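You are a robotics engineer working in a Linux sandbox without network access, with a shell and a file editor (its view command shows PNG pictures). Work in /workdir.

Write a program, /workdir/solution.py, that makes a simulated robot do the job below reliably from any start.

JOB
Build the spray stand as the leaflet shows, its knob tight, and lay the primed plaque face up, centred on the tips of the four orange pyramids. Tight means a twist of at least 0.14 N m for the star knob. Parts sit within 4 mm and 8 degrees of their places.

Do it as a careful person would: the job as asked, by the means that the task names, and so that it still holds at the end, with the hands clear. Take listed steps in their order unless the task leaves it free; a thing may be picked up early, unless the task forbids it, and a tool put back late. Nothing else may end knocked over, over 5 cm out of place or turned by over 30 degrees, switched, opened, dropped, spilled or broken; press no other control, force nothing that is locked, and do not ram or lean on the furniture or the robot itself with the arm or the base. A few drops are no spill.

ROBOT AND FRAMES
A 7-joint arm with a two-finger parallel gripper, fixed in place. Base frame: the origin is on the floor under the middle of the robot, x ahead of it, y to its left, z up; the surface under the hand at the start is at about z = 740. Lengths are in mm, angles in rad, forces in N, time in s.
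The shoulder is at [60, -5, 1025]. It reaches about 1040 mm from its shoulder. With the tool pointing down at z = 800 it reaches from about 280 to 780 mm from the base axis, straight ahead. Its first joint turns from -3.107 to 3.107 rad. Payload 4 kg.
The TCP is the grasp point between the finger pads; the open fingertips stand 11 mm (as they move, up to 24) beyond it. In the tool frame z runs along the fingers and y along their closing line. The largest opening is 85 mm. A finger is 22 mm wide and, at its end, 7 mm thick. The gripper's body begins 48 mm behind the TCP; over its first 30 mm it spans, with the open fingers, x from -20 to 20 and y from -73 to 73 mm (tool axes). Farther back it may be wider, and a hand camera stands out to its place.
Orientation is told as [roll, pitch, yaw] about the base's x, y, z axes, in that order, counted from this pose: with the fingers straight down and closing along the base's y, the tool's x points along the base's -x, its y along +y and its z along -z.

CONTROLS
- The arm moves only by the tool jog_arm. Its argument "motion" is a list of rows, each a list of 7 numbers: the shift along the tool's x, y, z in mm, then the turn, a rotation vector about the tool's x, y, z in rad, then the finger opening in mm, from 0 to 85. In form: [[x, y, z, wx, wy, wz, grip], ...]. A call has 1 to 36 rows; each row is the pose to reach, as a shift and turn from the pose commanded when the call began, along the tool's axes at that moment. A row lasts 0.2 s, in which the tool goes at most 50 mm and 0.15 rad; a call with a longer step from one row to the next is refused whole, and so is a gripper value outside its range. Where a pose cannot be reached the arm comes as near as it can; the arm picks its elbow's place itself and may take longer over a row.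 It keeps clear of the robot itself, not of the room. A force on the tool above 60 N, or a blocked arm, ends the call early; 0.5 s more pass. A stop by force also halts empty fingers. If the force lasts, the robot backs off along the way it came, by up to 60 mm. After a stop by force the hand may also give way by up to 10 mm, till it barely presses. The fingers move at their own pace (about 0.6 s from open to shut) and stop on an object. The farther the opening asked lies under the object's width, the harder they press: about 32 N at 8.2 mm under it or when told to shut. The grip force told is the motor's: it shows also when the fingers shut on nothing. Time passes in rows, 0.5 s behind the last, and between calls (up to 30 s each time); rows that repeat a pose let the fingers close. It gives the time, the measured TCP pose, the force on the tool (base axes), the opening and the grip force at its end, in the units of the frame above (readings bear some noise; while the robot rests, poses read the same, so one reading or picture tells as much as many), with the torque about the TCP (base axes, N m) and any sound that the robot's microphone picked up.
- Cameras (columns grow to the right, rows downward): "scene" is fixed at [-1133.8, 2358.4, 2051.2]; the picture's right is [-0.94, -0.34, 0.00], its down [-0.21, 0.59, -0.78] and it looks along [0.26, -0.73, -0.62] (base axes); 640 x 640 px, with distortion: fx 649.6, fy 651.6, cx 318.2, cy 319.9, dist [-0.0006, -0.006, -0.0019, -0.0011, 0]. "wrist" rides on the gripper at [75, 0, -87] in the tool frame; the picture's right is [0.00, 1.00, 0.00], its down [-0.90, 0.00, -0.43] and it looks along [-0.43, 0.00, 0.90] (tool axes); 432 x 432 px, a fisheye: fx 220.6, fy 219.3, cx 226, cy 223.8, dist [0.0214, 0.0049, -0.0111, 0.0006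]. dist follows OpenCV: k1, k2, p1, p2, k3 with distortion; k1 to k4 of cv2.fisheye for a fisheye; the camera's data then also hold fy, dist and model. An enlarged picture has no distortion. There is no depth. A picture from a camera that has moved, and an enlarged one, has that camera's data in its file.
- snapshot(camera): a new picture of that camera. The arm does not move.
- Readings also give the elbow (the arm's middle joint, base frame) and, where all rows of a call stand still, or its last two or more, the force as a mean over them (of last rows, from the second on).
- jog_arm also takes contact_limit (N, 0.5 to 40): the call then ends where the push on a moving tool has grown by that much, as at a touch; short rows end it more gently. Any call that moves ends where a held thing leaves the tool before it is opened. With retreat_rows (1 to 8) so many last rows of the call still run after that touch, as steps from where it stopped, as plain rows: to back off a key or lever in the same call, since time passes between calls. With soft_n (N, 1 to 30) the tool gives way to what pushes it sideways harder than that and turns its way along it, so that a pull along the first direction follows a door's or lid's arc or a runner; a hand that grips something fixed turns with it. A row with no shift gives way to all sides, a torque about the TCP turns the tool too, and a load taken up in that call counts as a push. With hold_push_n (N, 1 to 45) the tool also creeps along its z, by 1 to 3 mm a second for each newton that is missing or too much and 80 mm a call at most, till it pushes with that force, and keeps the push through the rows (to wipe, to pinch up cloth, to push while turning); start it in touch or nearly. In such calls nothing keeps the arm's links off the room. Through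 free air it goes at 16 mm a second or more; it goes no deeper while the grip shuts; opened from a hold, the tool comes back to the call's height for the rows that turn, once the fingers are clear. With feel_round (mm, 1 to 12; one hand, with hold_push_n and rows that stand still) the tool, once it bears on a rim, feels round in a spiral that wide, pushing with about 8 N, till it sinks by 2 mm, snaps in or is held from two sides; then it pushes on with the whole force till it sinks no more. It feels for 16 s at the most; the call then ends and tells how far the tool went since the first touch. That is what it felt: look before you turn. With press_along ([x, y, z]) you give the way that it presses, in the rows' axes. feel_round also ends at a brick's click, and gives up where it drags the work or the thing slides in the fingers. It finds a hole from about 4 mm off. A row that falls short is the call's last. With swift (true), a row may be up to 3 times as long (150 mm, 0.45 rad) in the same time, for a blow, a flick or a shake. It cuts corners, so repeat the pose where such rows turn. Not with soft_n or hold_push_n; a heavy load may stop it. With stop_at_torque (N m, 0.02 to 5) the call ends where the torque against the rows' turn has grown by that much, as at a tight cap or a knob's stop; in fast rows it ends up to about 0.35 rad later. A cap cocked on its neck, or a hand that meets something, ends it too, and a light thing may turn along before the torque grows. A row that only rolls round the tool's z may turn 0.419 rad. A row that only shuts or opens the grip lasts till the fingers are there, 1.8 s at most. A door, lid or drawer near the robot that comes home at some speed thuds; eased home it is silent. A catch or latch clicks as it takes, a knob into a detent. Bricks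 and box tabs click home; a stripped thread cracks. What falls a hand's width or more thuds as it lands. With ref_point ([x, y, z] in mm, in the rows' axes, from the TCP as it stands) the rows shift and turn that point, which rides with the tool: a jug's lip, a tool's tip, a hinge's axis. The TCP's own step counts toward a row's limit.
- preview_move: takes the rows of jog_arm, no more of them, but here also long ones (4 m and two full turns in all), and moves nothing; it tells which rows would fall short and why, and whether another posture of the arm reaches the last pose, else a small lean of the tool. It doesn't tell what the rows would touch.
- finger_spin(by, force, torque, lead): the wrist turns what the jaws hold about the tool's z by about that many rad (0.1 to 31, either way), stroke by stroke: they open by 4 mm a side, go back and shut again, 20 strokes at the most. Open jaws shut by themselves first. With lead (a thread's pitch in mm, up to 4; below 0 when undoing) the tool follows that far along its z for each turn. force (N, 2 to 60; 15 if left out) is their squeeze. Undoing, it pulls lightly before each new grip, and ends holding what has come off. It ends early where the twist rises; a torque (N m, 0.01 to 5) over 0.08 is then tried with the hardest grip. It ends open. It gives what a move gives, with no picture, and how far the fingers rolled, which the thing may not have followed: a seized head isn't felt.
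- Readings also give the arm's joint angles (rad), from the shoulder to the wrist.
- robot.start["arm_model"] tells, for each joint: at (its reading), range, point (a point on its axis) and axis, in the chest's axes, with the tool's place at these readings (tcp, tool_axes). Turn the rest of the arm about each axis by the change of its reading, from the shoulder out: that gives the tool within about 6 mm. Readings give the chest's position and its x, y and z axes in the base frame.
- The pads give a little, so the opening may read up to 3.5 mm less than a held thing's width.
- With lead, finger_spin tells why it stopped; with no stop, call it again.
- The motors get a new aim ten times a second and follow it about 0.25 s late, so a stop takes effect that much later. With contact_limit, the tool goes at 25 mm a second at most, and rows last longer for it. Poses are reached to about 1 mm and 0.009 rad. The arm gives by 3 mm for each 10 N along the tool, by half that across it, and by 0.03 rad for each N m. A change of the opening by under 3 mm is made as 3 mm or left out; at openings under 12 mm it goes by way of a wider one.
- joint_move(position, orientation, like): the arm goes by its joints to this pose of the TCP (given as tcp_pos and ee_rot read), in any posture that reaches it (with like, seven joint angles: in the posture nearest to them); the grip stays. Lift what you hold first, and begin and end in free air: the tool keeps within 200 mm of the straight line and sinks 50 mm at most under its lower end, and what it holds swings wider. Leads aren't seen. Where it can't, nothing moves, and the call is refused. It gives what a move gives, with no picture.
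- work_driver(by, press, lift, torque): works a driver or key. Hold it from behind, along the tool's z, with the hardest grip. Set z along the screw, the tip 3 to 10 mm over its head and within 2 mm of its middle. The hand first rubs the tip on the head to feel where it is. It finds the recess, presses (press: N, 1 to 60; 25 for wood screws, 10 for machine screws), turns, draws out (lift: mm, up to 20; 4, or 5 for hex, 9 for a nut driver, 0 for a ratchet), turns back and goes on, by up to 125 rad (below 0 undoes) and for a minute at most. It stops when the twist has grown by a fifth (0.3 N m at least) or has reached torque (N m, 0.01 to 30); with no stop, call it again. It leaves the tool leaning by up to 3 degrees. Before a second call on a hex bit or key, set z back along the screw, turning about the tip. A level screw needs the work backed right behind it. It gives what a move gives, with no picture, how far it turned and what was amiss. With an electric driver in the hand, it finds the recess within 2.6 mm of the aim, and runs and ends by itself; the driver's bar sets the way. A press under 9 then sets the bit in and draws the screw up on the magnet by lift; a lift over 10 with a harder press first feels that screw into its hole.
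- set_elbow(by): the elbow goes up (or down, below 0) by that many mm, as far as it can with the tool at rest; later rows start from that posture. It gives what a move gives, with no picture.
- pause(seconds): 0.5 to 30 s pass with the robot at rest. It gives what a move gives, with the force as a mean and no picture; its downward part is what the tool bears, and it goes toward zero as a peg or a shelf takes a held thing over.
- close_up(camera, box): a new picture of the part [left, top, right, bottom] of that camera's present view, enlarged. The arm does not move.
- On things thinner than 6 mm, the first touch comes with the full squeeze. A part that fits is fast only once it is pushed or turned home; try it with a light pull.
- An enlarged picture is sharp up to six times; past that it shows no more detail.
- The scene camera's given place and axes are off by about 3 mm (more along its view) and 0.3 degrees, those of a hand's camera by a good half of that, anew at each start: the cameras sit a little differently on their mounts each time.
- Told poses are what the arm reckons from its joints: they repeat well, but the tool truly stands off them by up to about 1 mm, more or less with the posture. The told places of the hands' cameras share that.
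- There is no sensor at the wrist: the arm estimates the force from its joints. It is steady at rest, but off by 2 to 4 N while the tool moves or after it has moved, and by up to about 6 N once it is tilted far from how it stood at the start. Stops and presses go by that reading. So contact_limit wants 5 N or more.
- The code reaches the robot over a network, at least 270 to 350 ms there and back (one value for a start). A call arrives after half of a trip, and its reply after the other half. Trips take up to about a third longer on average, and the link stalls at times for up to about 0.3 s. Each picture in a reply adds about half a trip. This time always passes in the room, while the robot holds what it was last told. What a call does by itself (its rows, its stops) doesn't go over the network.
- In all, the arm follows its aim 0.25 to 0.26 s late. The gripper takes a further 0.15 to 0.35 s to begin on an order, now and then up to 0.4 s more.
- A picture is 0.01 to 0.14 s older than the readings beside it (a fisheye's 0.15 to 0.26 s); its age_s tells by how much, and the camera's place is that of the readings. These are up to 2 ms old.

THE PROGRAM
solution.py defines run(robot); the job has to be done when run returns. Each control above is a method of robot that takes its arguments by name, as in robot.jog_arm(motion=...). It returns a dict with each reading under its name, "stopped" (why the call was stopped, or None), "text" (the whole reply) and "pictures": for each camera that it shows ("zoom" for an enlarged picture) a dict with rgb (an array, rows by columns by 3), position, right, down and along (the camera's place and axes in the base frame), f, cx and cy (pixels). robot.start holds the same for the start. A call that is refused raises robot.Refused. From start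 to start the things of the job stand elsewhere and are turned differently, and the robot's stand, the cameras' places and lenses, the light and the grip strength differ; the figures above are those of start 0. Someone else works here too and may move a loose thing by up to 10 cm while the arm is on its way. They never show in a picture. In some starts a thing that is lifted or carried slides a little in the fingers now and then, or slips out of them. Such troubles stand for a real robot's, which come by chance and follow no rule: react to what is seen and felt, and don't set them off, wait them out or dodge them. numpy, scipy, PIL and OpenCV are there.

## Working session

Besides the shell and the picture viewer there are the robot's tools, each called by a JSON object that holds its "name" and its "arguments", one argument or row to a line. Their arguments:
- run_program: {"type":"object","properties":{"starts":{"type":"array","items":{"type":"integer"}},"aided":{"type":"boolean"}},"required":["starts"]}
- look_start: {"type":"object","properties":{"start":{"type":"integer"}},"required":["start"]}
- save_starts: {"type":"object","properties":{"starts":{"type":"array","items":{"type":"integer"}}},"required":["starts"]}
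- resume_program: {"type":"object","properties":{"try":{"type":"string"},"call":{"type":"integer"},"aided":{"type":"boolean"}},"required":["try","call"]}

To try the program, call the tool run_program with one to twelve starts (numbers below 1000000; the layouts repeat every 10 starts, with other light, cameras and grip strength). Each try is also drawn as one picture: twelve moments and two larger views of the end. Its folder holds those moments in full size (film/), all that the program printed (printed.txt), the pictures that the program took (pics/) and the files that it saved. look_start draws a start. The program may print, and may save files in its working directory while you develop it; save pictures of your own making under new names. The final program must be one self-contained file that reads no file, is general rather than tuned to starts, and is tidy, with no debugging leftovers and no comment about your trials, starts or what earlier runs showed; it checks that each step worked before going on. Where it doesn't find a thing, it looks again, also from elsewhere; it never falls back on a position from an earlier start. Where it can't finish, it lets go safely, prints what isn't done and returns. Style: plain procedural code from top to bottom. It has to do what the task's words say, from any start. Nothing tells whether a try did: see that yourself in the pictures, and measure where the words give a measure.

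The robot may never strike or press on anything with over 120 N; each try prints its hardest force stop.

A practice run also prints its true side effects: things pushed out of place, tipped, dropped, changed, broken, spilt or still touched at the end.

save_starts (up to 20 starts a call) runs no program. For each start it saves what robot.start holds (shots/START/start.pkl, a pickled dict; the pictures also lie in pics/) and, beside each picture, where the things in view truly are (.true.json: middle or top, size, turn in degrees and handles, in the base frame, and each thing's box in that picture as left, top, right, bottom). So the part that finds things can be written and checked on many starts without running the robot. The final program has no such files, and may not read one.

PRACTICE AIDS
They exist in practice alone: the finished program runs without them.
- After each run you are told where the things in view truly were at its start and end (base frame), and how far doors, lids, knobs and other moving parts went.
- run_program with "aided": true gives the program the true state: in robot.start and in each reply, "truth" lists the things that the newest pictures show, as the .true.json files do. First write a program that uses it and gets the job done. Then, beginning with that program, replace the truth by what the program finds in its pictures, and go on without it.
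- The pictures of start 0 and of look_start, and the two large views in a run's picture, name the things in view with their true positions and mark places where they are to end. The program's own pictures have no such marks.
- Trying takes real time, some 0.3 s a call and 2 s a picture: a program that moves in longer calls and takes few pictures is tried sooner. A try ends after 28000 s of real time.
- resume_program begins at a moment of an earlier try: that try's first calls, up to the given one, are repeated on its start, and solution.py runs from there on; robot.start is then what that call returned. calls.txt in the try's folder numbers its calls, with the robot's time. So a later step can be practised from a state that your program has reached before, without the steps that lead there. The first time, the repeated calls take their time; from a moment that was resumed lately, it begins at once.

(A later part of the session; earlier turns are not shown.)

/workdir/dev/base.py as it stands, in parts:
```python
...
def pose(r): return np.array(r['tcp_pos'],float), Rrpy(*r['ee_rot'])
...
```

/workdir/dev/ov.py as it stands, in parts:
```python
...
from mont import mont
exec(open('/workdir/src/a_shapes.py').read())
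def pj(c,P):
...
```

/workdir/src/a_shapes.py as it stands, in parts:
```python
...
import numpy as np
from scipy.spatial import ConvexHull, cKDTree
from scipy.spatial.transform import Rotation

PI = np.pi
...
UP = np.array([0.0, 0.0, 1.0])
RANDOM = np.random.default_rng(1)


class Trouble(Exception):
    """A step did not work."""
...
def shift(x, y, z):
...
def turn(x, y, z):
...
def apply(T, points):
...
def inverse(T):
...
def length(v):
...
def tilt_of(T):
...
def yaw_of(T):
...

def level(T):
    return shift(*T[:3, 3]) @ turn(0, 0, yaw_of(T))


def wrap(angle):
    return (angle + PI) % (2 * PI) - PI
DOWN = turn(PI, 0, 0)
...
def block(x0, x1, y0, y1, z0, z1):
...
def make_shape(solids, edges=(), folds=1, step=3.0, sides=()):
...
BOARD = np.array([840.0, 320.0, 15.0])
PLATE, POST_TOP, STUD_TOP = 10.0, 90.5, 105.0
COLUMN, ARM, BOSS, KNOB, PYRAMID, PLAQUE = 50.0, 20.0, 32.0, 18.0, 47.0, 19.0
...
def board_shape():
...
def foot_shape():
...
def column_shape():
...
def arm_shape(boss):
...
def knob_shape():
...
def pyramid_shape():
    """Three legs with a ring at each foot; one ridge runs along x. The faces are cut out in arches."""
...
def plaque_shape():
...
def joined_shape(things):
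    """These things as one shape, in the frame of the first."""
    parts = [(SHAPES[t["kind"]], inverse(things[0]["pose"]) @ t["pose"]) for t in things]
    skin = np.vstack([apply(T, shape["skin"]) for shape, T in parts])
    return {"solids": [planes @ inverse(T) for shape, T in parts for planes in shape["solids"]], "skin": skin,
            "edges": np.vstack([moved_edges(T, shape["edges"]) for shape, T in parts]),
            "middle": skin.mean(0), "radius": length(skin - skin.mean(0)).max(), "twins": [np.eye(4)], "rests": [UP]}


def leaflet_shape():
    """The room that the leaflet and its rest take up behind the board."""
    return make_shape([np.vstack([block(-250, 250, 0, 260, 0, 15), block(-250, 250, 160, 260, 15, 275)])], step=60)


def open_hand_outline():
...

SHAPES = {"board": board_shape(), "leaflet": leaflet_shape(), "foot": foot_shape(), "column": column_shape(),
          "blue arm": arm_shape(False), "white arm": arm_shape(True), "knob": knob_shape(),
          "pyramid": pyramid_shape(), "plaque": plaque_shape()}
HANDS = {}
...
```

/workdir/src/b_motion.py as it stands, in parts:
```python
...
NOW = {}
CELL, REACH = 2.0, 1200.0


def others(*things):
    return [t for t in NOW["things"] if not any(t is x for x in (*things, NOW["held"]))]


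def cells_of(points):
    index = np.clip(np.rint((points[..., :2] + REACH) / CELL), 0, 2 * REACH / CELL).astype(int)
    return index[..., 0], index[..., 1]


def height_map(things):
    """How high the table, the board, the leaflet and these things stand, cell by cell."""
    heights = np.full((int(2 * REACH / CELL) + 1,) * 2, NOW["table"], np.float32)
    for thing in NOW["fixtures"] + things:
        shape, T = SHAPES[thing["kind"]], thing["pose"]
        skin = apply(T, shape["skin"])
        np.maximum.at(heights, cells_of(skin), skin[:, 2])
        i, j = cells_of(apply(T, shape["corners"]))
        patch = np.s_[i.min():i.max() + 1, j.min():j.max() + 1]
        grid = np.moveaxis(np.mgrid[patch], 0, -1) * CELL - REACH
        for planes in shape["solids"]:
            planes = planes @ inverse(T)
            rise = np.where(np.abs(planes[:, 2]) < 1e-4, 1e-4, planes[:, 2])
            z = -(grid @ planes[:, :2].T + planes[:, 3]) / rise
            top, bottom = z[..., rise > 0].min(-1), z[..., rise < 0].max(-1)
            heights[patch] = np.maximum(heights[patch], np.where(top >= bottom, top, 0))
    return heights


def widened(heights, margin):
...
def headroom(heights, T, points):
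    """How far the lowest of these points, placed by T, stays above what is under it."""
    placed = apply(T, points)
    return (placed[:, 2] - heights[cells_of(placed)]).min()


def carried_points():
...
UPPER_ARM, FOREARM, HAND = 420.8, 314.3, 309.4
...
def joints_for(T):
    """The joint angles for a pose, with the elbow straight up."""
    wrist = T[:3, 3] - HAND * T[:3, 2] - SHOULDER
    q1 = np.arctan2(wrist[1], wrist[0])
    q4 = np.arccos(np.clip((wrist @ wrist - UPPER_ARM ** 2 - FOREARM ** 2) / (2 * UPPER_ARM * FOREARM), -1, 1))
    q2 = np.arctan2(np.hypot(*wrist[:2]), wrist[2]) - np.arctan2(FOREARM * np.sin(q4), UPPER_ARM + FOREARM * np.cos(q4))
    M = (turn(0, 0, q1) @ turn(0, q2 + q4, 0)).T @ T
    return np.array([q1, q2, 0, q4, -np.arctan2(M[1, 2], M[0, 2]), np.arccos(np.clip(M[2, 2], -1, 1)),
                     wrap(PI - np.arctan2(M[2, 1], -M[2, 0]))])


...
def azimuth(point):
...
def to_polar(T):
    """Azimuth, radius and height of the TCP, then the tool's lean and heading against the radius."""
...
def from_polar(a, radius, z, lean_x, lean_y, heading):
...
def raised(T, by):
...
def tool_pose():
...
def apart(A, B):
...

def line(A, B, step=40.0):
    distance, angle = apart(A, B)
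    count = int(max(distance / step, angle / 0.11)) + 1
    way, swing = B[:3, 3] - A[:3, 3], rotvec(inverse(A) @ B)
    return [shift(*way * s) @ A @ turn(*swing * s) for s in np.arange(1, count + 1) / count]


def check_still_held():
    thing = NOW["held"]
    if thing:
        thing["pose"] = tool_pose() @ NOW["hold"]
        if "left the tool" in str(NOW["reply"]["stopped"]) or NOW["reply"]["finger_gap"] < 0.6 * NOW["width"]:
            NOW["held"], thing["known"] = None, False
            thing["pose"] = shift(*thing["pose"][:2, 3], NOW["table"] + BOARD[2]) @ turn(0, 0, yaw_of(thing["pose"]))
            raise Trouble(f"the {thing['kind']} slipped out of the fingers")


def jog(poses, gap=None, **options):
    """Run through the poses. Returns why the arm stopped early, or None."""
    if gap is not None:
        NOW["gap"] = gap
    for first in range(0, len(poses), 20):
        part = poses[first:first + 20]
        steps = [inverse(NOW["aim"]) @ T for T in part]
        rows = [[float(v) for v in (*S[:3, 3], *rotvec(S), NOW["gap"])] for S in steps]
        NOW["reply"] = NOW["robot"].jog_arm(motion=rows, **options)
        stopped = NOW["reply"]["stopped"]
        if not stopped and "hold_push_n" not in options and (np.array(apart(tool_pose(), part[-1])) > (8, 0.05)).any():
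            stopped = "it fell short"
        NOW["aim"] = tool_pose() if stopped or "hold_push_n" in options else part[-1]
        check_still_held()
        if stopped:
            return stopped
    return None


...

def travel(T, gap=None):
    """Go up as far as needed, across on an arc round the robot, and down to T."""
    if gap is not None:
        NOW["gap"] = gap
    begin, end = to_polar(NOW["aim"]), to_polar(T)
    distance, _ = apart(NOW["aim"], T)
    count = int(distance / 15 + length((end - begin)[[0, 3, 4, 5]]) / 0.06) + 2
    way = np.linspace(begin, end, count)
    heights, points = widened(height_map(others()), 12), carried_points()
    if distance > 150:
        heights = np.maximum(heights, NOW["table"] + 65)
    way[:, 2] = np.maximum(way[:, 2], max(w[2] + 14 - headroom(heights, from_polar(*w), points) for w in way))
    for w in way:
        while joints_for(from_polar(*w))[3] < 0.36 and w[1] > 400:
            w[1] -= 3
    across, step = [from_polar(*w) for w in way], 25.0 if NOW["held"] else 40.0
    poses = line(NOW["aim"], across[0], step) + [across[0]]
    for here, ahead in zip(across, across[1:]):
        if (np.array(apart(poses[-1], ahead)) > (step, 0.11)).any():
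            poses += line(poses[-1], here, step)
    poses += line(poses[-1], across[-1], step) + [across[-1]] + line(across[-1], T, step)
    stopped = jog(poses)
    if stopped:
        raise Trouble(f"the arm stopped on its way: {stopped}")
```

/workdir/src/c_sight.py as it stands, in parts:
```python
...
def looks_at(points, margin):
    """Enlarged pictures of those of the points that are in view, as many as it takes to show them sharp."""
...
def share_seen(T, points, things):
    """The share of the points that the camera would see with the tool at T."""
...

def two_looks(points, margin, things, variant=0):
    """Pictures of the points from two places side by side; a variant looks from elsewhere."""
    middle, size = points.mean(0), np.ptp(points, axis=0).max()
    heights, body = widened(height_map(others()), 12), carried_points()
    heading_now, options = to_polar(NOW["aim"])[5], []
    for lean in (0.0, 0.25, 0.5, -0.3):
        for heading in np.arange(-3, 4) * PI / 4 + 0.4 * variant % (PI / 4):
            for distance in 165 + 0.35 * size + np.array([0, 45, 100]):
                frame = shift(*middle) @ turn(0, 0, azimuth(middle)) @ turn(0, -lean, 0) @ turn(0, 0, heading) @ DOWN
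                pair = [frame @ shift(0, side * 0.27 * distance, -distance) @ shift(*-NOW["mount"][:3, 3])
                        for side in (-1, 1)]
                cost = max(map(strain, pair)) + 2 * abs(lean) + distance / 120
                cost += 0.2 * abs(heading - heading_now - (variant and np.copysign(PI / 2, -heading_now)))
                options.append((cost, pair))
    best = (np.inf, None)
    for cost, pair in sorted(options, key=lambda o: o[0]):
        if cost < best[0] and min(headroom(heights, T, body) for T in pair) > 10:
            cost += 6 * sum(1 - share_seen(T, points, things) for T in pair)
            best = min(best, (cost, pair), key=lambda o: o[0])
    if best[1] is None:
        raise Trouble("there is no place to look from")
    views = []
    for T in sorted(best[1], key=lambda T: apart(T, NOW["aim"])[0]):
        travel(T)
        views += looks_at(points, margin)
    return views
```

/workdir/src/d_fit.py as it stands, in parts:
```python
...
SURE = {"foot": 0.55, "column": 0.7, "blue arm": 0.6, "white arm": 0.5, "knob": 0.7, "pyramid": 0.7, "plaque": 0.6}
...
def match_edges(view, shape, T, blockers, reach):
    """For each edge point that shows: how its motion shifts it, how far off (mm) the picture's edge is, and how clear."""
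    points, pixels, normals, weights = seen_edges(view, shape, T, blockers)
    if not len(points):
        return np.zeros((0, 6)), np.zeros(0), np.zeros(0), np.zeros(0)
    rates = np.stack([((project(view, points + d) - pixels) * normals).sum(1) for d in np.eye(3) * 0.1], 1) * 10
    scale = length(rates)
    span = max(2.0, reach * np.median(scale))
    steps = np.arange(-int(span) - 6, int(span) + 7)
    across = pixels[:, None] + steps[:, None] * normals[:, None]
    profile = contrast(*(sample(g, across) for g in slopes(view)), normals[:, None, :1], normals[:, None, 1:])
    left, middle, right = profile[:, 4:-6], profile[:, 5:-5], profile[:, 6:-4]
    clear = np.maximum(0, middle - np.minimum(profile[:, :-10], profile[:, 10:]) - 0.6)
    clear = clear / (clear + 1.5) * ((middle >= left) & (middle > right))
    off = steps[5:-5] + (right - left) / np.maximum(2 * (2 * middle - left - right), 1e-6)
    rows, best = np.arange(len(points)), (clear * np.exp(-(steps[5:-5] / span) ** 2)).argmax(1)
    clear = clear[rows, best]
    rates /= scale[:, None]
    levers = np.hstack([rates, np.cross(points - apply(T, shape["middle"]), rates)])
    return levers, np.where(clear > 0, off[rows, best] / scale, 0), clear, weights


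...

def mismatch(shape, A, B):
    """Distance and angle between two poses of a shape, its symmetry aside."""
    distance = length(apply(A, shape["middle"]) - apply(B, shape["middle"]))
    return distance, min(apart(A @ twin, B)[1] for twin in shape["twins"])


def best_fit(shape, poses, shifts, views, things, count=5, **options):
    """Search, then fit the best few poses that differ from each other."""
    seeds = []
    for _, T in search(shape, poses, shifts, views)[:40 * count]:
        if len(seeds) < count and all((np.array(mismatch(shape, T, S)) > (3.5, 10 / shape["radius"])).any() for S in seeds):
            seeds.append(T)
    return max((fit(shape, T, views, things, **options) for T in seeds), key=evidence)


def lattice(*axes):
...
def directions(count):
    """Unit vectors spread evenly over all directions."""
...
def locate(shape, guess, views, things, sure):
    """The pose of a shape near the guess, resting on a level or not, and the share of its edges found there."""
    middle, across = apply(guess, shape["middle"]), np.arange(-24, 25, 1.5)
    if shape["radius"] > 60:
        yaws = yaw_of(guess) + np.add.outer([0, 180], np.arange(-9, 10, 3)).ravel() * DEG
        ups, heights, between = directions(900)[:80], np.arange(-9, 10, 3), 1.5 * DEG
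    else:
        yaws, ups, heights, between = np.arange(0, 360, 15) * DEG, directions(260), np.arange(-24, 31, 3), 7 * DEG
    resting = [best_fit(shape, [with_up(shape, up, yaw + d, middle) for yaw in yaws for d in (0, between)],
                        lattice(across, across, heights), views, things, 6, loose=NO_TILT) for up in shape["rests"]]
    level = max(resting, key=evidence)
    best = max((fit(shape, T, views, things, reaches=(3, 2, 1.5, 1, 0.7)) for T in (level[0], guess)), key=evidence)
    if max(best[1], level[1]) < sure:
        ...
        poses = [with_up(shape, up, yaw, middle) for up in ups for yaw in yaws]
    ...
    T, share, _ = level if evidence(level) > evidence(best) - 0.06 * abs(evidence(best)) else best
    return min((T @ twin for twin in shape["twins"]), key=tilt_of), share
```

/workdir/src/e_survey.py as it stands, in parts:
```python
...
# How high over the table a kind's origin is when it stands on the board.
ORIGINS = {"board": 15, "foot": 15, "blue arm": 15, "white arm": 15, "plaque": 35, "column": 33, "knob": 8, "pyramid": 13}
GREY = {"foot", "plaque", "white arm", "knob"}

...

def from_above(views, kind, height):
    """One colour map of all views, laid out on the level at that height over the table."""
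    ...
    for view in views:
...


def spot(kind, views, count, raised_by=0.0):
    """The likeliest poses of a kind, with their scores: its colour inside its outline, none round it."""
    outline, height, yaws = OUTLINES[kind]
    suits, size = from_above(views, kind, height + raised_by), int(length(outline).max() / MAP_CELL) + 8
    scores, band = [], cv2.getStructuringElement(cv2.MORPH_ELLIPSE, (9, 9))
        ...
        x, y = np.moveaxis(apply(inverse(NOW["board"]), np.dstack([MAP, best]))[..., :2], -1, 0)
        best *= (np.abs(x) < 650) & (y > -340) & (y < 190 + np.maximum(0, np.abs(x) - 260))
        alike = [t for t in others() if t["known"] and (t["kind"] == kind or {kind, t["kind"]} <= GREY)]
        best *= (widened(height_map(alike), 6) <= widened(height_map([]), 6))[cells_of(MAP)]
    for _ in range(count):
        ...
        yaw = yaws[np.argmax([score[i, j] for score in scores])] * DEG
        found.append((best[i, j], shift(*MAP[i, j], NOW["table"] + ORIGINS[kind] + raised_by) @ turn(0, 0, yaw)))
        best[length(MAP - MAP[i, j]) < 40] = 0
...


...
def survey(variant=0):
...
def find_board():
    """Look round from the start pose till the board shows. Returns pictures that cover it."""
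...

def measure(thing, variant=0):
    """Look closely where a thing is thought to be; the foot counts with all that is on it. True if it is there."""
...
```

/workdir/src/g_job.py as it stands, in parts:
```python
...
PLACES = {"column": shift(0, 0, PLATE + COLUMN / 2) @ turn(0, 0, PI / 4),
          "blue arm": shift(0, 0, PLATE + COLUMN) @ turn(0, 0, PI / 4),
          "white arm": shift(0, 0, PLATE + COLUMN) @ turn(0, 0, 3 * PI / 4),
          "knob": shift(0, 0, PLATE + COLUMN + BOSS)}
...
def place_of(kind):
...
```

```bash
cd /workdir && for s in 32 33 35 37 38 39; do echo "== $s"; awk '/STEP screw/{f=1} /STEP set_pyr/{f=0} f' runs/017_start$s/log.txt | grep -E "hold|near|spin|contact_limit': 6" | cut -c1-200 | head -12; done
```

```text
== 32
  254 v023_near_knob share 0.78 [425.2 -416.4 739.7 | yaw -146.6 tilt 0.0] d [0.64 0.15 0.  ] rot [ 0.   -0.    0.21] n 1
  274 v024_hold_knob share 0.79 [627.5 -148.9 875.7 | yaw 70.7 tilt 0.1] d [0.01 0.11 0.33] rot [-0.08  0.04  0.47] n 1
  274    hold change (tool axes) [ 0.11 -0.03 -0.33] [ 0.01 -0.09 -0.47] gap 35.7
  274 v025_near_stand share 0.79 [627.4 -149.6 755.1 | yaw -89.9 tilt 0.0] d [-0.19 -0.23  0.  ] rot [-0.    0.    0.09] n 1
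  277   jog 1 None {'contact_limit': 6} err [-0.   0.1 -0.9] F [-0.2, -1.7, -0.8] gap 35.7 None
  278   jog 1 None {'contact_limit': 6} err [ 0.2 -0.4 -0.8] F [-0.5, -1.5, -0.1] gap 35.7 None
  279   jog 1 None {'contact_limit': 6} err [-0.  -0.5 -0.6] F [2.0, -2.5, -0.4] gap 35.7 None
  279 call 156 spin {'by': 25, 'force': 15, 'torque': 0.25, 'lead': 1.25} [626.9, -149.6, 879.8] 54.1 None ['fingers rolled: 17.279']
  346 call 157 spin {'by': 25, 'force': 15, 'torque': 0.25, 'lead': 1.25} [626.9, -149.3, 876.9] 53.7 None ['fingers rolled: 12.566']
  407 call 158 spin {'by': 25, 'force': 15, 'torque': 0.25, 'lead': 1.25} [626.9, -149.7, 875.5] 53.7 the twist at the wrist rose to the torque asked for ['fingers rolled: 7.54']
== 33
  330 v031_near_knob share 0.86 [456.0 -333.6 744.0 | yaw -171.5 tilt 25.0] d [ 0.76 -0.46  0.  ] rot [-0.   -0.    0.21] n 1
  345 v032_hold_knob share 0.81 [626.9 -49.0 877.5 | yaw -90.5 tilt 0.5] d [-0.43  0.61  0.15] rot [-0.17 -0.22 -0.03] n 1
  345    hold change (tool axes) [-0.7   0.27 -0.15] [0.17 0.22 0.03] gap 35.6
  345 v033_near_stand share 0.80 [626.7 -48.5 755.0 | yaw -90.0 tilt 0.3] d [0.39 0.54 0.  ] rot [ 0.   -0.    0.02] n 1
  347   jog 1 None {'contact_limit': 6} err [1.1 0.  0.9] F [-2.0, 1.7, 1.6] gap 35.6 None
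  348   jog 1 None {'contact_limit': 6} err [ 0.6 -0.4  0.3] F [1.2, 2.3, 1.7] gap 35.6 None
  350   jog 1 None {'contact_limit': 6} err [ 0.2 -0.4  0.7] F [-0.8, 2.2, 2.7] gap 35.6 stopped in row 1: the force on the tool changed by as much as was aske
  351   jog 1 None {'contact_limit': 6} err [-0.3 -0.2  0.4] F [-2.8, -1.1, 2.9] gap 35.6 None
  351 call 208 spin {'by': 25, 'force': 15, 'torque': 0.25, 'lead': 1.25} [627.1, -49.6, 879.7] 53.2 None ['fingers rolled: 14.661']
  414 call 209 spin {'by': 25, 'force': 15, 'torque': 0.25, 'lead': 1.25} [627.5, -49.2, 878.1] 52.4 None ['fingers rolled: 12.566']
  475 call 210 spin {'by': 25, 'force': 15, 'torque': 0.25, 'lead': 1.25} [626.8, -49.4, 877.7] 52.0 the twist at the wrist rose to the torque asked for ['fingers rolled: 10.088']
== 35
  427 v037_near_knob share 0.82 [524.9 -430.9 746.4 | yaw -126.5 tilt 33.5] d [-0.02  0.21 -0.  ] rot [ 0.    0.   -0.18] n 1
  438 v038_hold_knob share 0.81 [466.4 -478.9 770.4 | yaw -151.3 tilt 0.7] d [-0.11 -0.16 -0.23] rot [-0.25 -0.66 -1.12] n 1
  438    hold change (tool axes) [0.05 0.06 0.3 ] [0.06 0.06 1.32] gap 34.3
  440   jog 2 None {'contact_limit': 6} err [0.2 0.7 0.1] F [0.1, -2.9, 0.4] gap 34.3 None
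  441   jog 2 None {'contact_limit': 6} err [ 0.1  0.5 -0.4] F [1.1, -2.4, 0.8] gap 34.3 None
  442   jog 1 None {'contact_limit': 6} err [0.5 0.  0.6] F [1.0, -1.0, 1.4] gap 34.3 None
  458 v040_near_knob share 0.80 [466.9 -479.6 740.4 | yaw -150.3 tilt 0.0] d [0.26 0.12 0.  ] rot [-0.    0.    0.06] n 1
  475 v041_hold_knob share 0.80 [627.8 0.5 877.0 | yaw -89.9 tilt 0.2] d [ 0.04  0.08 -0.23] rot [-0.17 -0.04  0.07] n 1
  475    hold change (tool axes) [-0.08 -0.04  0.23] [ 0.04  0.17 -0.07] gap 35.7
  475 v042_near_stand share 0.84 [627.4 0.6 755.8 | yaw -90.0 tilt 0.0] d [0.04 0.62 0.  ] rot [-0.   -0.    0.07] n 1
  477   jog 1 None {'contact_limit': 6} err [0.9 0.4 0.1] F [-0.6, -1.3, 2.1] gap 35.7 None
  478   jog 1 None {'contact_limit': 6} err [ 0.6  0.3 -0.3] F [1.2, -2.0, -0.9] gap 35.7 None
== 37
  420 v039_near_knob share 0.75 [449.9 -373.9 740.1 | yaw 9.9 tilt 0.0] d [-0.26 -0.31  0.  ] rot [-0.   -0.   -0.59] n 1
  435 v040_hold_knob share 0.83 [629.5 -149.9 877.4 | yaw -89.8 tilt 0.7] d [ 0.02  0.34 -0.35] rot [-0.34 -0.02  0.01] n 1
  435    hold change (tool axes) [-0.35 -0.02  0.35] [ 0.02  0.34 -0.01] gap 35.5
  435 v041_near_stand share 0.82 [628.7 -150.1 755.5 | yaw -89.7 tilt 0.0] d [-0.12 -0.03 -0.  ] rot [-0.   -0.    0.14] n 1
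  438   jog 1 None {'contact_limit': 6} err [ 0.5 -0.3  1. ] F [-0.3, 0.3, -0.1] gap 35.5 None
  439   jog 1 None {'contact_limit': 6} err [ 0.6 -0.6  0.2] F [1.0, 0.5, 0.7] gap 35.5 None
  440   jog 1 None {'contact_limit': 6} err [ 0.3 -1.1  4.1] F [1.3, 0.4, -0.8] gap 35.5 stopped in row 1: the force on the tool changed by as much as was aske
  440 call 252 spin {'by': 25, 'force': 15, 'torque': 0.25, 'lead': 1.25} [632.3, -150.1, 899.2] 0.0 the grip shut on nothing ['fingers rolled: 1.92']
  461 call 253 spin {'by': 25, 'force': 15, 'torque': 0.25, 'lead': 1.25} [632.3, -150.1, 899.2] 0.0 the jaws are shut, and hold nothing ['fingers rolled: 0.0']
  463 call 254 spin {'by': 25, 'force': 15, 'torque': 0.25, 'lead': 1.25} [632.3, -150.1, 899.2] 0.0 the jaws are shut, and hold nothing ['fingers rolled: 0.0']
  466 call 255 spin {'by': 25, 'force': 15, 'torque': 0.25, 'lead': 1.25} [632.3, -150.1, 899.2] 0.0 the jaws are shut, and hold nothing ['fingers rolled: 0.0']
  468 call 256 spin {'by': 25, 'force': 15, 'torque': 0.25, 'lead': 1.25} [632.3, -150.1, 899.2] 0.0 the jaws are shut, and hold nothing ['fingers rolled: 0.0']
== 38
  288 v028_near_knob share 0.82 [16.8 -723.8 755.3 | yaw -98.8 tilt 0.0] d [0.   0.03 0.  ] rot [ 0.    0.   -0.07] n 1
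  303 v029_hold_knob share 0.84 [-36.6 -598.0 770.7 | yaw -15.1 tilt 0.1] d [ 0.7  -0.06 -0.46] rot [-0.17 -0.07 -0.15] n 1
  303    hold change (tool axes) [ 0.55 -0.12  0.62] [-0.18  0.12  0.11] gap 35.5
  305   jog 2 None {'contact_limit': 6} err [0.5 0.8 1.4] F [1.4, -2.5, 0.9] gap 35.5 None
  306   jog 1 None {'contact_limit': 6} err [-0.3  0.8  2.1] F [0.8, -2.3, 0.4] gap 35.5 None
  307   jog 1 None {'contact_limit': 6} err [0.4 0.2 2.8] F [1.9, -2.0, 3.2] gap 35.5 None
  327 v031_near_knob share 0.79 [-35.7 -599.6 739.9 | yaw -15.1 tilt 0.0] d [ 0.99 -0.23  0.  ] rot [-0.   -0.    0.02] n 1
  343 v032_hold_knob share 0.82 [373.1 -584.8 877.5 | yaw 85.2 tilt 0.3] d [ 0.03 -0.32  0.06] rot [ 0.16 -0.14  0.43] n 1
  343    hold change (tool axes) [ 0.32 -0.06 -0.06] [ 0.12 -0.17 -0.43] gap 35.5
  343 v033_near_stand share 0.86 [373.4 -585.1 755.3 | yaw -135.1 tilt 0.0] d [ 0.57 -0.42  0.  ] rot [ 0.    0.   -0.02] n 1
  346   jog 1 None {'contact_limit': 6} err [-0.1  0.3  1. ] F [1.2, -1.3, 0.8] gap 35.5 None
  347   jog 1 None {'contact_limit': 6} err [ 0.7 -0.1  0.7] F [0.5, -2.0, 0.8] gap 35.5 None
== 39
  315 v030_near_knob share 0.82 [148.9 -715.1 754.3 | yaw -67.1 tilt 0.0] d [ 0.55 -0.12  0.  ] rot [-0.    0.   -0.09] n 1
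  328 v031_hold_knob share 0.82 [-37.8 -598.2 769.7 | yaw -74.8 tilt 0.2] d [-0.65  0.64  0.15] rot [-0.16  0.19  0.36] n 1
  328    hold change (tool axes) [-0.84  0.01 -0.38] [-0.15 -0.02 -0.41] gap 35.2
  330   jog 2 None {'contact_limit': 6} err [-0.6 -0.   0.3] F [-1.2, 0.3, -1.5] gap 35.2 None
  331   jog 2 None {'contact_limit': 6} err [-0.2  0.8 -0. ] F [-1.4, 1.2, -0.1] gap 35.2 None
  332   jog 1 None {'contact_limit': 6} err [-0.1  0.6  0.5] F [-2.4, 1.1, -0.3] gap 35.2 None
  348 v033_near_knob share 0.82 [-38.0 -599.9 739.6 | yaw 45.2 tilt 0.0] d [-0.16  0.25 -0.  ] rot [-0.    0.   -0.25] n 1
  365 v034_hold_knob share 0.80 [442.5 -512.2 876.8 | yaw 104.4 tilt 0.2] d [-0.24  0.7   0.34] rot [-0.19  0.1  -0.36] n 1
  365    hold change (tool axes) [-0.74  0.05 -0.34] [-0.15  0.15  0.36] gap 35.6
  365 v035_near_stand share 0.79 [443.5 -514.2 754.8 | yaw -135.2 tilt 0.0] d [0.72 0.53 0.  ] rot [-0.    0.   -0.02] n 1
  368   jog 1 None {'contact_limit': 6} err [-0.5  1.8  0.8] F [-0.8, 0.7, -1.2] gap 35.6 None
  369   jog 1 None {'contact_limit': 6} err [-0.1  1.4  0.7] F [-1.2, 1.1, 0.4] gap 35.6 None
```

```bash
cd /workdir && cp -r src /tmp/src_before_redesign && python3 - <<'EOF'
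import re
def sub(path, old, new, count=1):
    s=open(path).read(); assert s.count(old)>=1, (path, old[:60]); open(path,'w').write(s.replace(old,new,count))
A='src/a_shapes.py'
sub(A,"RANDOM = np.random.default_rng(1)\n","")
sub(A,"from scipy.spatial import ConvexHull, cKDTree\n","from scipy.optimize import linear_sum_assignment\nfrom scipy.spatial import ConvexHull\n")
sub(A,'''def level(T):
    return shift(*T[:3, 3]) @ turn(0, 0, yaw_of(T))


''','')
sub(A,'''            "middle": skin.mean(0), "radius": length(skin - skin.mean(0)).max(), "twins": [np.eye(4)], "rests": [UP]}
''','''            "middle": skin.mean(0), "radius": length(skin - skin.mean(0)).max(),
            "twins": [np.eye(4), turn(0, 0, PI)], "rests": [UP]}


def strips_shape():
    """The room that the two strips under the plaque take up, in the plaque's frame."""
    return make_shape([block(-48, 48, 62, 86, -20, -3), block(-48, 48, -68, -44, -20, -3)], step=10)
''')
sub(A,'''SHAPES = {"board": board_shape(), "leaflet": leaflet_shape(), "foot": foot_shape(), "column": column_shape(),
          "blue arm": arm_shape(False), "white arm": arm_shape(True), "knob": knob_shape(),
          "pyramid": pyramid_shape(), "plaque": plaque_shape()}''','''SHAPES = {"board": board_shape(), "leaflet": leaflet_shape(), "strips": strips_shape(), "foot": foot_shape(),
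          "column": column_shape(), "blue arm": arm_shape(False), "white arm": arm_shape(True),
          "knob": knob_shape(), "pyramid": pyramid_shape(), "plaque": plaque_shape()}''')

B='src/b_motion.py'
sub(B,'''CELL, REACH = 2.0, 1200.0

''','''CELL, REACH = 2.0, 1200.0
CEILING = BOARD[2] + PLATE + COLUMN  # the underside of the mounted cross arms, over the table


def all_of(kind):
    return [t for t in NOW["things"] if t["kind"] == kind]

''')
sub(B,'''def cells_of(points):''','''def placed(thing, what):
    """A thing's middle, corners or skin in the base frame."""
    return apply(thing["pose"], SHAPES[thing["kind"]][what])


def gap_between(a, b):
    """Roughly how far apart two things are, seen from above."""
    radii = SHAPES[a["kind"]]["radius"] + SHAPES[b["kind"]]["radius"]
    return length((placed(a, "middle") - placed(b, "middle"))[:2]) - radii


def aloft(thing):
    return placed(thing, "corners")[:, 2].min() > NOW["table"] + CEILING - 12


def cells_of(points):''')
sub(B,'''"""How high the table, the board, the leaflet and these things stand, cell by cell."""''','''"""How high the table, the fixtures and these things stand, cell by cell."""''')
sub(B,'''        shape, T = SHAPES[thing["kind"]], thing["pose"]
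        skin = apply(T, shape["skin"])
        np.maximum.at(heights, cells_of(skin), skin[:, 2])
        i, j = cells_of(apply(T, shape["corners"]))
''','''        skin = placed(thing, "skin")
        np.maximum.at(heights, cells_of(skin), skin[:, 2])
        i, j = cells_of(placed(thing, "corners"))
''')
sub(B,'''        for planes in shape["solids"]:
            planes = planes @ inverse(T)
''','''        for planes in SHAPES[thing["kind"]]["solids"]:
            planes = planes @ inverse(thing["pose"])
''')
sub(B,'''    placed = apply(T, points)
    return (placed[:, 2] - heights[cells_of(placed)]).min()
''','''    points = apply(T, points)
    return (points[:, 2] - heights[cells_of(points)]).min()
''')
sub(B,'''    q2 = np.arctan2(np.hypot(*wrist[:2]), wrist[2]) - np.arctan2(FOREARM * np.sin(q4), UPPER_ARM + FOREARM * np.cos(q4))
''','''    q2 = np.arctan2(length(wrist[:2]), wrist[2]) - np.arctan2(FOREARM * np.sin(q4), UPPER_ARM + FOREARM * np.cos(q4))
''')
sub(B,'''            NOW["held"], thing["known"] = None, False
            thing["pose"] = shift(*thing["pose"][:2, 3], NOW["table"] + BOARD[2]) @ turn(0, 0, yaw_of(thing["pose"]))
            raise Trouble(f"the {thing['kind']} slipped out of the fingers")
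''','''            raise Trouble(f"the {thing['kind']} slipped in the fingers")
''')
sub(B,'''        stopped = NOW["reply"]["stopped"]
        if not stopped and "hold_push_n" not in options and (np.array(apart(tool_pose(), part[-1])) > (8, 0.05)).any():
            stopped = "it fell short"
        NOW["aim"] = tool_pose() if stopped or "hold_push_n" in options else part[-1]
''','''        stopped, pushing = NOW["reply"]["stopped"], "hold_push_n" in options
        if not stopped and not pushing and not near(tool_pose(), part[-1], 8, 0.05):
            stopped = "it fell short"
        NOW["aim"] = tool_pose() if stopped or pushing else part[-1]
''')
sub(B,'''def line(A, B, step=40.0):''','''def near(A, B, distance, angle):
    return (np.array(apart(A, B)) < (distance, angle)).all()


def line(A, B, step=40.0):''')
s=open(B).read(); s=s[:s.index('def travel(')]+'''def travel(T, gap=None):
    """Go to T on an arc round the robot, over all that is in the way. A load is carried no higher than it must be."""
    if gap is not None:
        NOW["gap"] = gap
    begin, end = to_polar(NOW["aim"]), to_polar(T)
    distance, _ = apart(NOW["aim"], T)
    count = int(distance / 12 + length((end - begin)[[0, 3, 4, 5]]) / 0.06) + 2
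    way = np.linspace(begin, end, count)
    heights, points = widened(height_map(others()), 12), carried_points()
    if distance > 150 and not NOW["held"]:
        heights = np.maximum(heights, NOW["table"] + 65)
    needed = np.array([w[2] + 14 - headroom(heights, from_polar(*w), points) for w in way])
    if NOW["held"]:
        needed += 0.12 * SHAPES[NOW["held"]["kind"]]["radius"]
        between = np.abs(np.subtract.outer(range(count), range(count)))
        way[:, 2] = np.maximum(min(begin[2], end[2]), (needed - 14 * np.maximum(0, between - 1)).max(1))
    else:
        way[:, 2] = np.maximum(way[:, 2], needed.max())
    for w in way:
        while joints_for(from_polar(*w))[3] < 0.36 and w[1] > 400:
            w[1] -= 3
    across, step = [from_polar(*w) for w in way], 25.0 if NOW["held"] else 40.0
    poses = line(NOW["aim"], across[0], step) + [across[0]]
    for here, ahead in zip(across, across[1:]):
        if not near(poses[-1], ahead, step, 0.11):
            poses += line(poses[-1], here, step)
    poses += line(poses[-1], across[-1], step) + [across[-1]] + line(across[-1], T, step)
    stopped = jog(poses)
    if stopped:
        raise Trouble(f"the arm stopped on its way: {stopped}")
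'''; open(B,'w').write(s)

C='src/c_sight.py'
s=open(C).read(); s=s[:s.index('def two_looks(')]+'''def two_looks(points, margin, things, variant=0):
    """Pictures of the points from two places side by side; a variant looks from elsewhere."""
    middle, size = points.mean(0), np.ptp(points, axis=0).max()
    heights, body = widened(height_map(others()), 12), carried_points()
    heading_now, options = to_polar(NOW["aim"])[5], []
    wanted = heading_now + (variant and np.copysign(PI / 2, -heading_now))
    leans = [(0, 0), (0, -0.25), (0, -0.5), (0, 0.3), (0, -0.8)]
    for lean in leans + [(side * x, y) for side in (1, -1) for x, y in ((0.45, 0), (0.8, 0), (0.55, -0.55))]:
        for heading in np.arange(-3, 4) * PI / 4 + 0.4 * variant % (PI / 4):
            frame = shift(*middle) @ turn(0, 0, azimuth(middle)) @ turn(*lean, 0) @ turn(0, 0, heading) @ DOWN
            for distance in 165 + 0.35 * size + np.array([0, 45, 100]):
                pair = [frame @ shift(0, side * 0.27 * distance, -distance) @ shift(*-NOW["mount"][:3, 3])
                        for side in (-1, 1)]
                cost = max(map(strain, pair)) + 2 * length(lean) + distance / 120 + 0.2 * abs(heading - wanted)
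                options.append((cost, pair))
    best = (np.inf, None)
    for cost, pair in sorted(options, key=lambda o: o[0]):
        if cost < best[0] and min(headroom(heights, T, body) for T in pair) > 10:
            cost += 6 * sum(1 - share_seen(T, points, things) for T in pair)
            best = min(best, (cost, pair), key=lambda o: o[0])
    views = []
    for T in sorted(best[1] or [], key=lambda T: apart(T, NOW["aim"])[0]):
        travel(T)
        views += looks_at(points, margin)
    return views
'''; open(C,'w').write(s)

D='src/d_fit.py'
sub(D,'''    """For each edge point that shows: how its motion shifts it, how far off (mm) the picture's edge is, and how clear."""''',
 '''    """For each edge point that shows: how motion shifts it, how far off (mm) the picture's edge is, and how clear."""''')
sub(D,'''def mismatch(shape, A, B):
    """Distance and angle between two poses of a shape, its symmetry aside."""
    distance = length(apply(A, shape["middle"]) - apply(B, shape["middle"]))
    return distance, min(apart(A @ twin, B)[1] for twin in shape["twins"])
''','''def alike(shape, A, B, distance, angle):
    """Whether two poses of a shape are this near to each other, its symmetry aside."""
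    return (length(apply(A, shape["middle"]) - apply(B, shape["middle"])) < distance
            and min(apart(A @ twin, B)[1] for twin in shape["twins"]) < angle)


def twin_like(shape, T, model):
    """Of the poses that look like T, the most upright one that is turned most like the model."""
    return min((T @ twin for twin in shape["twins"]), key=lambda U: 10 * tilt_of(U) + apart(U, model)[1])
''')
sub(D,'''        if len(seeds) < count and all((np.array(mismatch(shape, T, S)) > (3.5, 10 / shape["radius"])).any() for S in seeds):''',
 '''        if len(seeds) < count and not any(alike(shape, T, S, 3.5, 10 / shape["radius"]) for S in seeds):''')
sub(D,"directions(900)[:80]","directions(900)[:230]")
sub(D,'''    return min((T @ twin for twin in shape["twins"]), key=tilt_of), share''','''    return twin_like(shape, T, guess), share''')

E='src/e_survey.py'
sub(E,"def spot(kind, views, count, raised_by=0.0):","def spot(kind, views, count):")
sub(E,"from_above(views, kind, height + raised_by)","from_above(views, kind, height)")
sub(E,'NOW["table"] + ORIGINS[kind] + raised_by)','NOW["table"] + ORIGINS[kind])')
sub(E,"(y > -340)","(y > -400)")
sub(E,'''        alike = [t for t in others() if t["known"] and (t["kind"] == kind or {kind, t["kind"]} <= GREY)]
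        best *= (widened(height_map(alike), 6)''','''        similar = [t for t in others() if t["known"] and (t["kind"] == kind or {kind, t["kind"]} <= GREY)]
        best *= (widened(height_map(similar), 6)''')
sub(E,'''ORIGINS = {"board": 15, "foot": 15, "blue arm": 15, "white arm": 15, "plaque": 35, "column": 33, "knob": 8, "pyramid": 13}''',
 '''ORIGINS = {"board": 15, "foot": 15, "blue arm": 15, "white arm": 15, "plaque": 35,
           "column": 33, "knob": 8, "pyramid": 13}''')
s=open(E).read(); s=s[:s.index('def measure(')]+'''def measure(thing, guess, margin=16, variant=0):
    """Look closely for a thing at a guessed pose; the foot counts with all that is on it. True if it is there."""
    kind, group = thing["kind"], NOW["stand"] if thing is NOW["stand"][0] else [thing]
    shape = joined_shape(group) if len(group) > 1 else SHAPES[kind]
    around = [t for t in others(*group) if t["known"]]
    guess = twin_like(SHAPES[kind], guess, thing["pose"])
    views = two_looks(apply(guess, shape["skin"][::7]), margin, around, variant)
    T, share = locate(shape, guess, views, around, SURE[kind]) if views else (guess, 0)
    if share < SURE[kind] - 0.12 or any(alike(shape, T, t["pose"], 15, PI) for t in around if t["kind"] == kind):
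        return False
    change = T @ inverse(thing["pose"])
    for member in group:
        member["pose"] = change @ member["pose"]
    thing["known"] = alike(shape, T, guess, 14, 4) or measure(thing, T, 16, variant)
    return thing["known"]


def by_colour(thing, views, variant=0):
    guesses = [guess for score, guess in spot(thing["kind"], views, 3) if score > 0.15]
    return any(measure(thing, guess, 30, variant) for guess in guesses)


def resting_poses(thing, T):
    """T, lowered onto what lies under it; over the stand also onto the floor below and to the thing's own place."""
    skin, rest = SHAPES[thing["kind"]]["skin"], others(thing)
    lowest = apply(T, skin)[:, 2].min()
    large = [t for t in rest if SHAPES[t["kind"]]["radius"] > 60]
    under = [height_map(things)[cells_of(apply(T, skin))] for things in (large, [t for t in large if not aloft(t)])]
    poses = [raised(T, np.percentile(heights, 70) - lowest) for heights in under]
    if thing["kind"] in PLACES and length((place_of(thing["kind"]) - T)[:2, 3]) < 20:
        poses.insert(0, raised(T, place_of(thing["kind"])[2, 3] + 12 - T[2, 3]))
    return [U for k, U in enumerate(poses) if all(abs(U[2, 3] - V[2, 3]) > 15 for V in poses[:k])]


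def look_for(thing):
    """Look for a thing where it was and below that, then by its colour. True if it is found."""
    last = thing["pose"]
    guesses = [last] + [T for T in resting_poses(thing, last) if abs(T[2, 3] - last[2, 3]) > 15]
    return any(measure(thing, T, 16 if T is last else 30) for T in guesses) or by_colour(thing, survey())


def find(thing):
    """Make sure of a thing's pose. If it isn't seen at once, comb the places round it and look from elsewhere."""
    last = thing["pose"]
    if thing["known"] or look_for(thing):
        return
    for x, y in sorted(lattice(*[np.arange(-126, 127, 42)] * 2), key=length)[:37]:
        if any(measure(thing, T, 30, 1) for T in resting_poses(thing, shift(x, y, 0) @ last)):
            return
    if not any(by_colour(thing, survey(variant), variant) for variant in (1, 2)):
        raise Trouble(f"the {thing['kind']} was not found")


def find_parts():
    views = find_board()
    for kind in ("foot", "plaque", "blue arm", "white arm", "column", "knob", *["pyramid"] * 4):
        NOW["things"].append({"kind": kind, "pose": spot(kind, views, 1)[0][1], "known": True})
    NOW["stand"] = all_of("foot")
    for thing in sorted(NOW["things"], key=lambda t: azimuth(t["pose"][:3, 3])):
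        if not measure(thing, thing["pose"]):
            thing["known"] = False
            by_colour(thing, views, 1)
    ground = height_map([])
    gaps = [headroom(ground, t["pose"], SHAPES[t["kind"]]["corners"]) for t in NOW["things"] if t["known"]]
    rise = np.median([gap for gap in gaps if abs(gap) < 4] or [0])
    NOW["table"] += rise
    for fixture in NOW["fixtures"]:
        fixture["pose"] = raised(fixture["pose"], rise)
    for thing in NOW["things"]:
        find(thing)
    foot, plaque = NOW["things"][:2]
    foot["pose"] = twin_like(SHAPES["foot"], foot["pose"], NOW["board"])
    NOW["fixtures"].append({"kind": "strips", "pose": plaque["pose"]})
'''; open(E,'w').write(s)
EOF
grep -n "PLACES\|place_of" src/*.py | head -20; grep -n "level(" src/*.py
```

```text
src/e_survey.py:167:    if thing["kind"] in PLACES and length((place_of(thing["kind"]) - T)[:2, 3]) < 20:
src/e_survey.py:168:        poses.insert(0, raised(T, place_of(thing["kind"])[2, 3] + 12 - T[2, 3]))
src/g_job.py:6:PLACES = {"column": shift(0, 0, PLATE + COLUMN / 2) @ turn(0, 0, PI / 4),
src/g_job.py:16:def place_of(kind):
src/g_job.py:17:    return NOW["stand"][0]["pose"] @ PLACES[kind]
src/g_job.py:21:    return [{"kind": kind, "pose": place_of(kind)} for kind in PLACES]
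src/g_job.py:52:    if not sits_at(thing, place_of(kind), 2.5, 6):
src/g_job.py:53:        goal = fetch(thing, [place_of(kind)])
src/g_job.py:66:        if not sits_at(thing, place_of(kind), 2.5, 6):
src/g_job.py:72:    knob, seat = all_of("knob")[0], place_of("knob")
```

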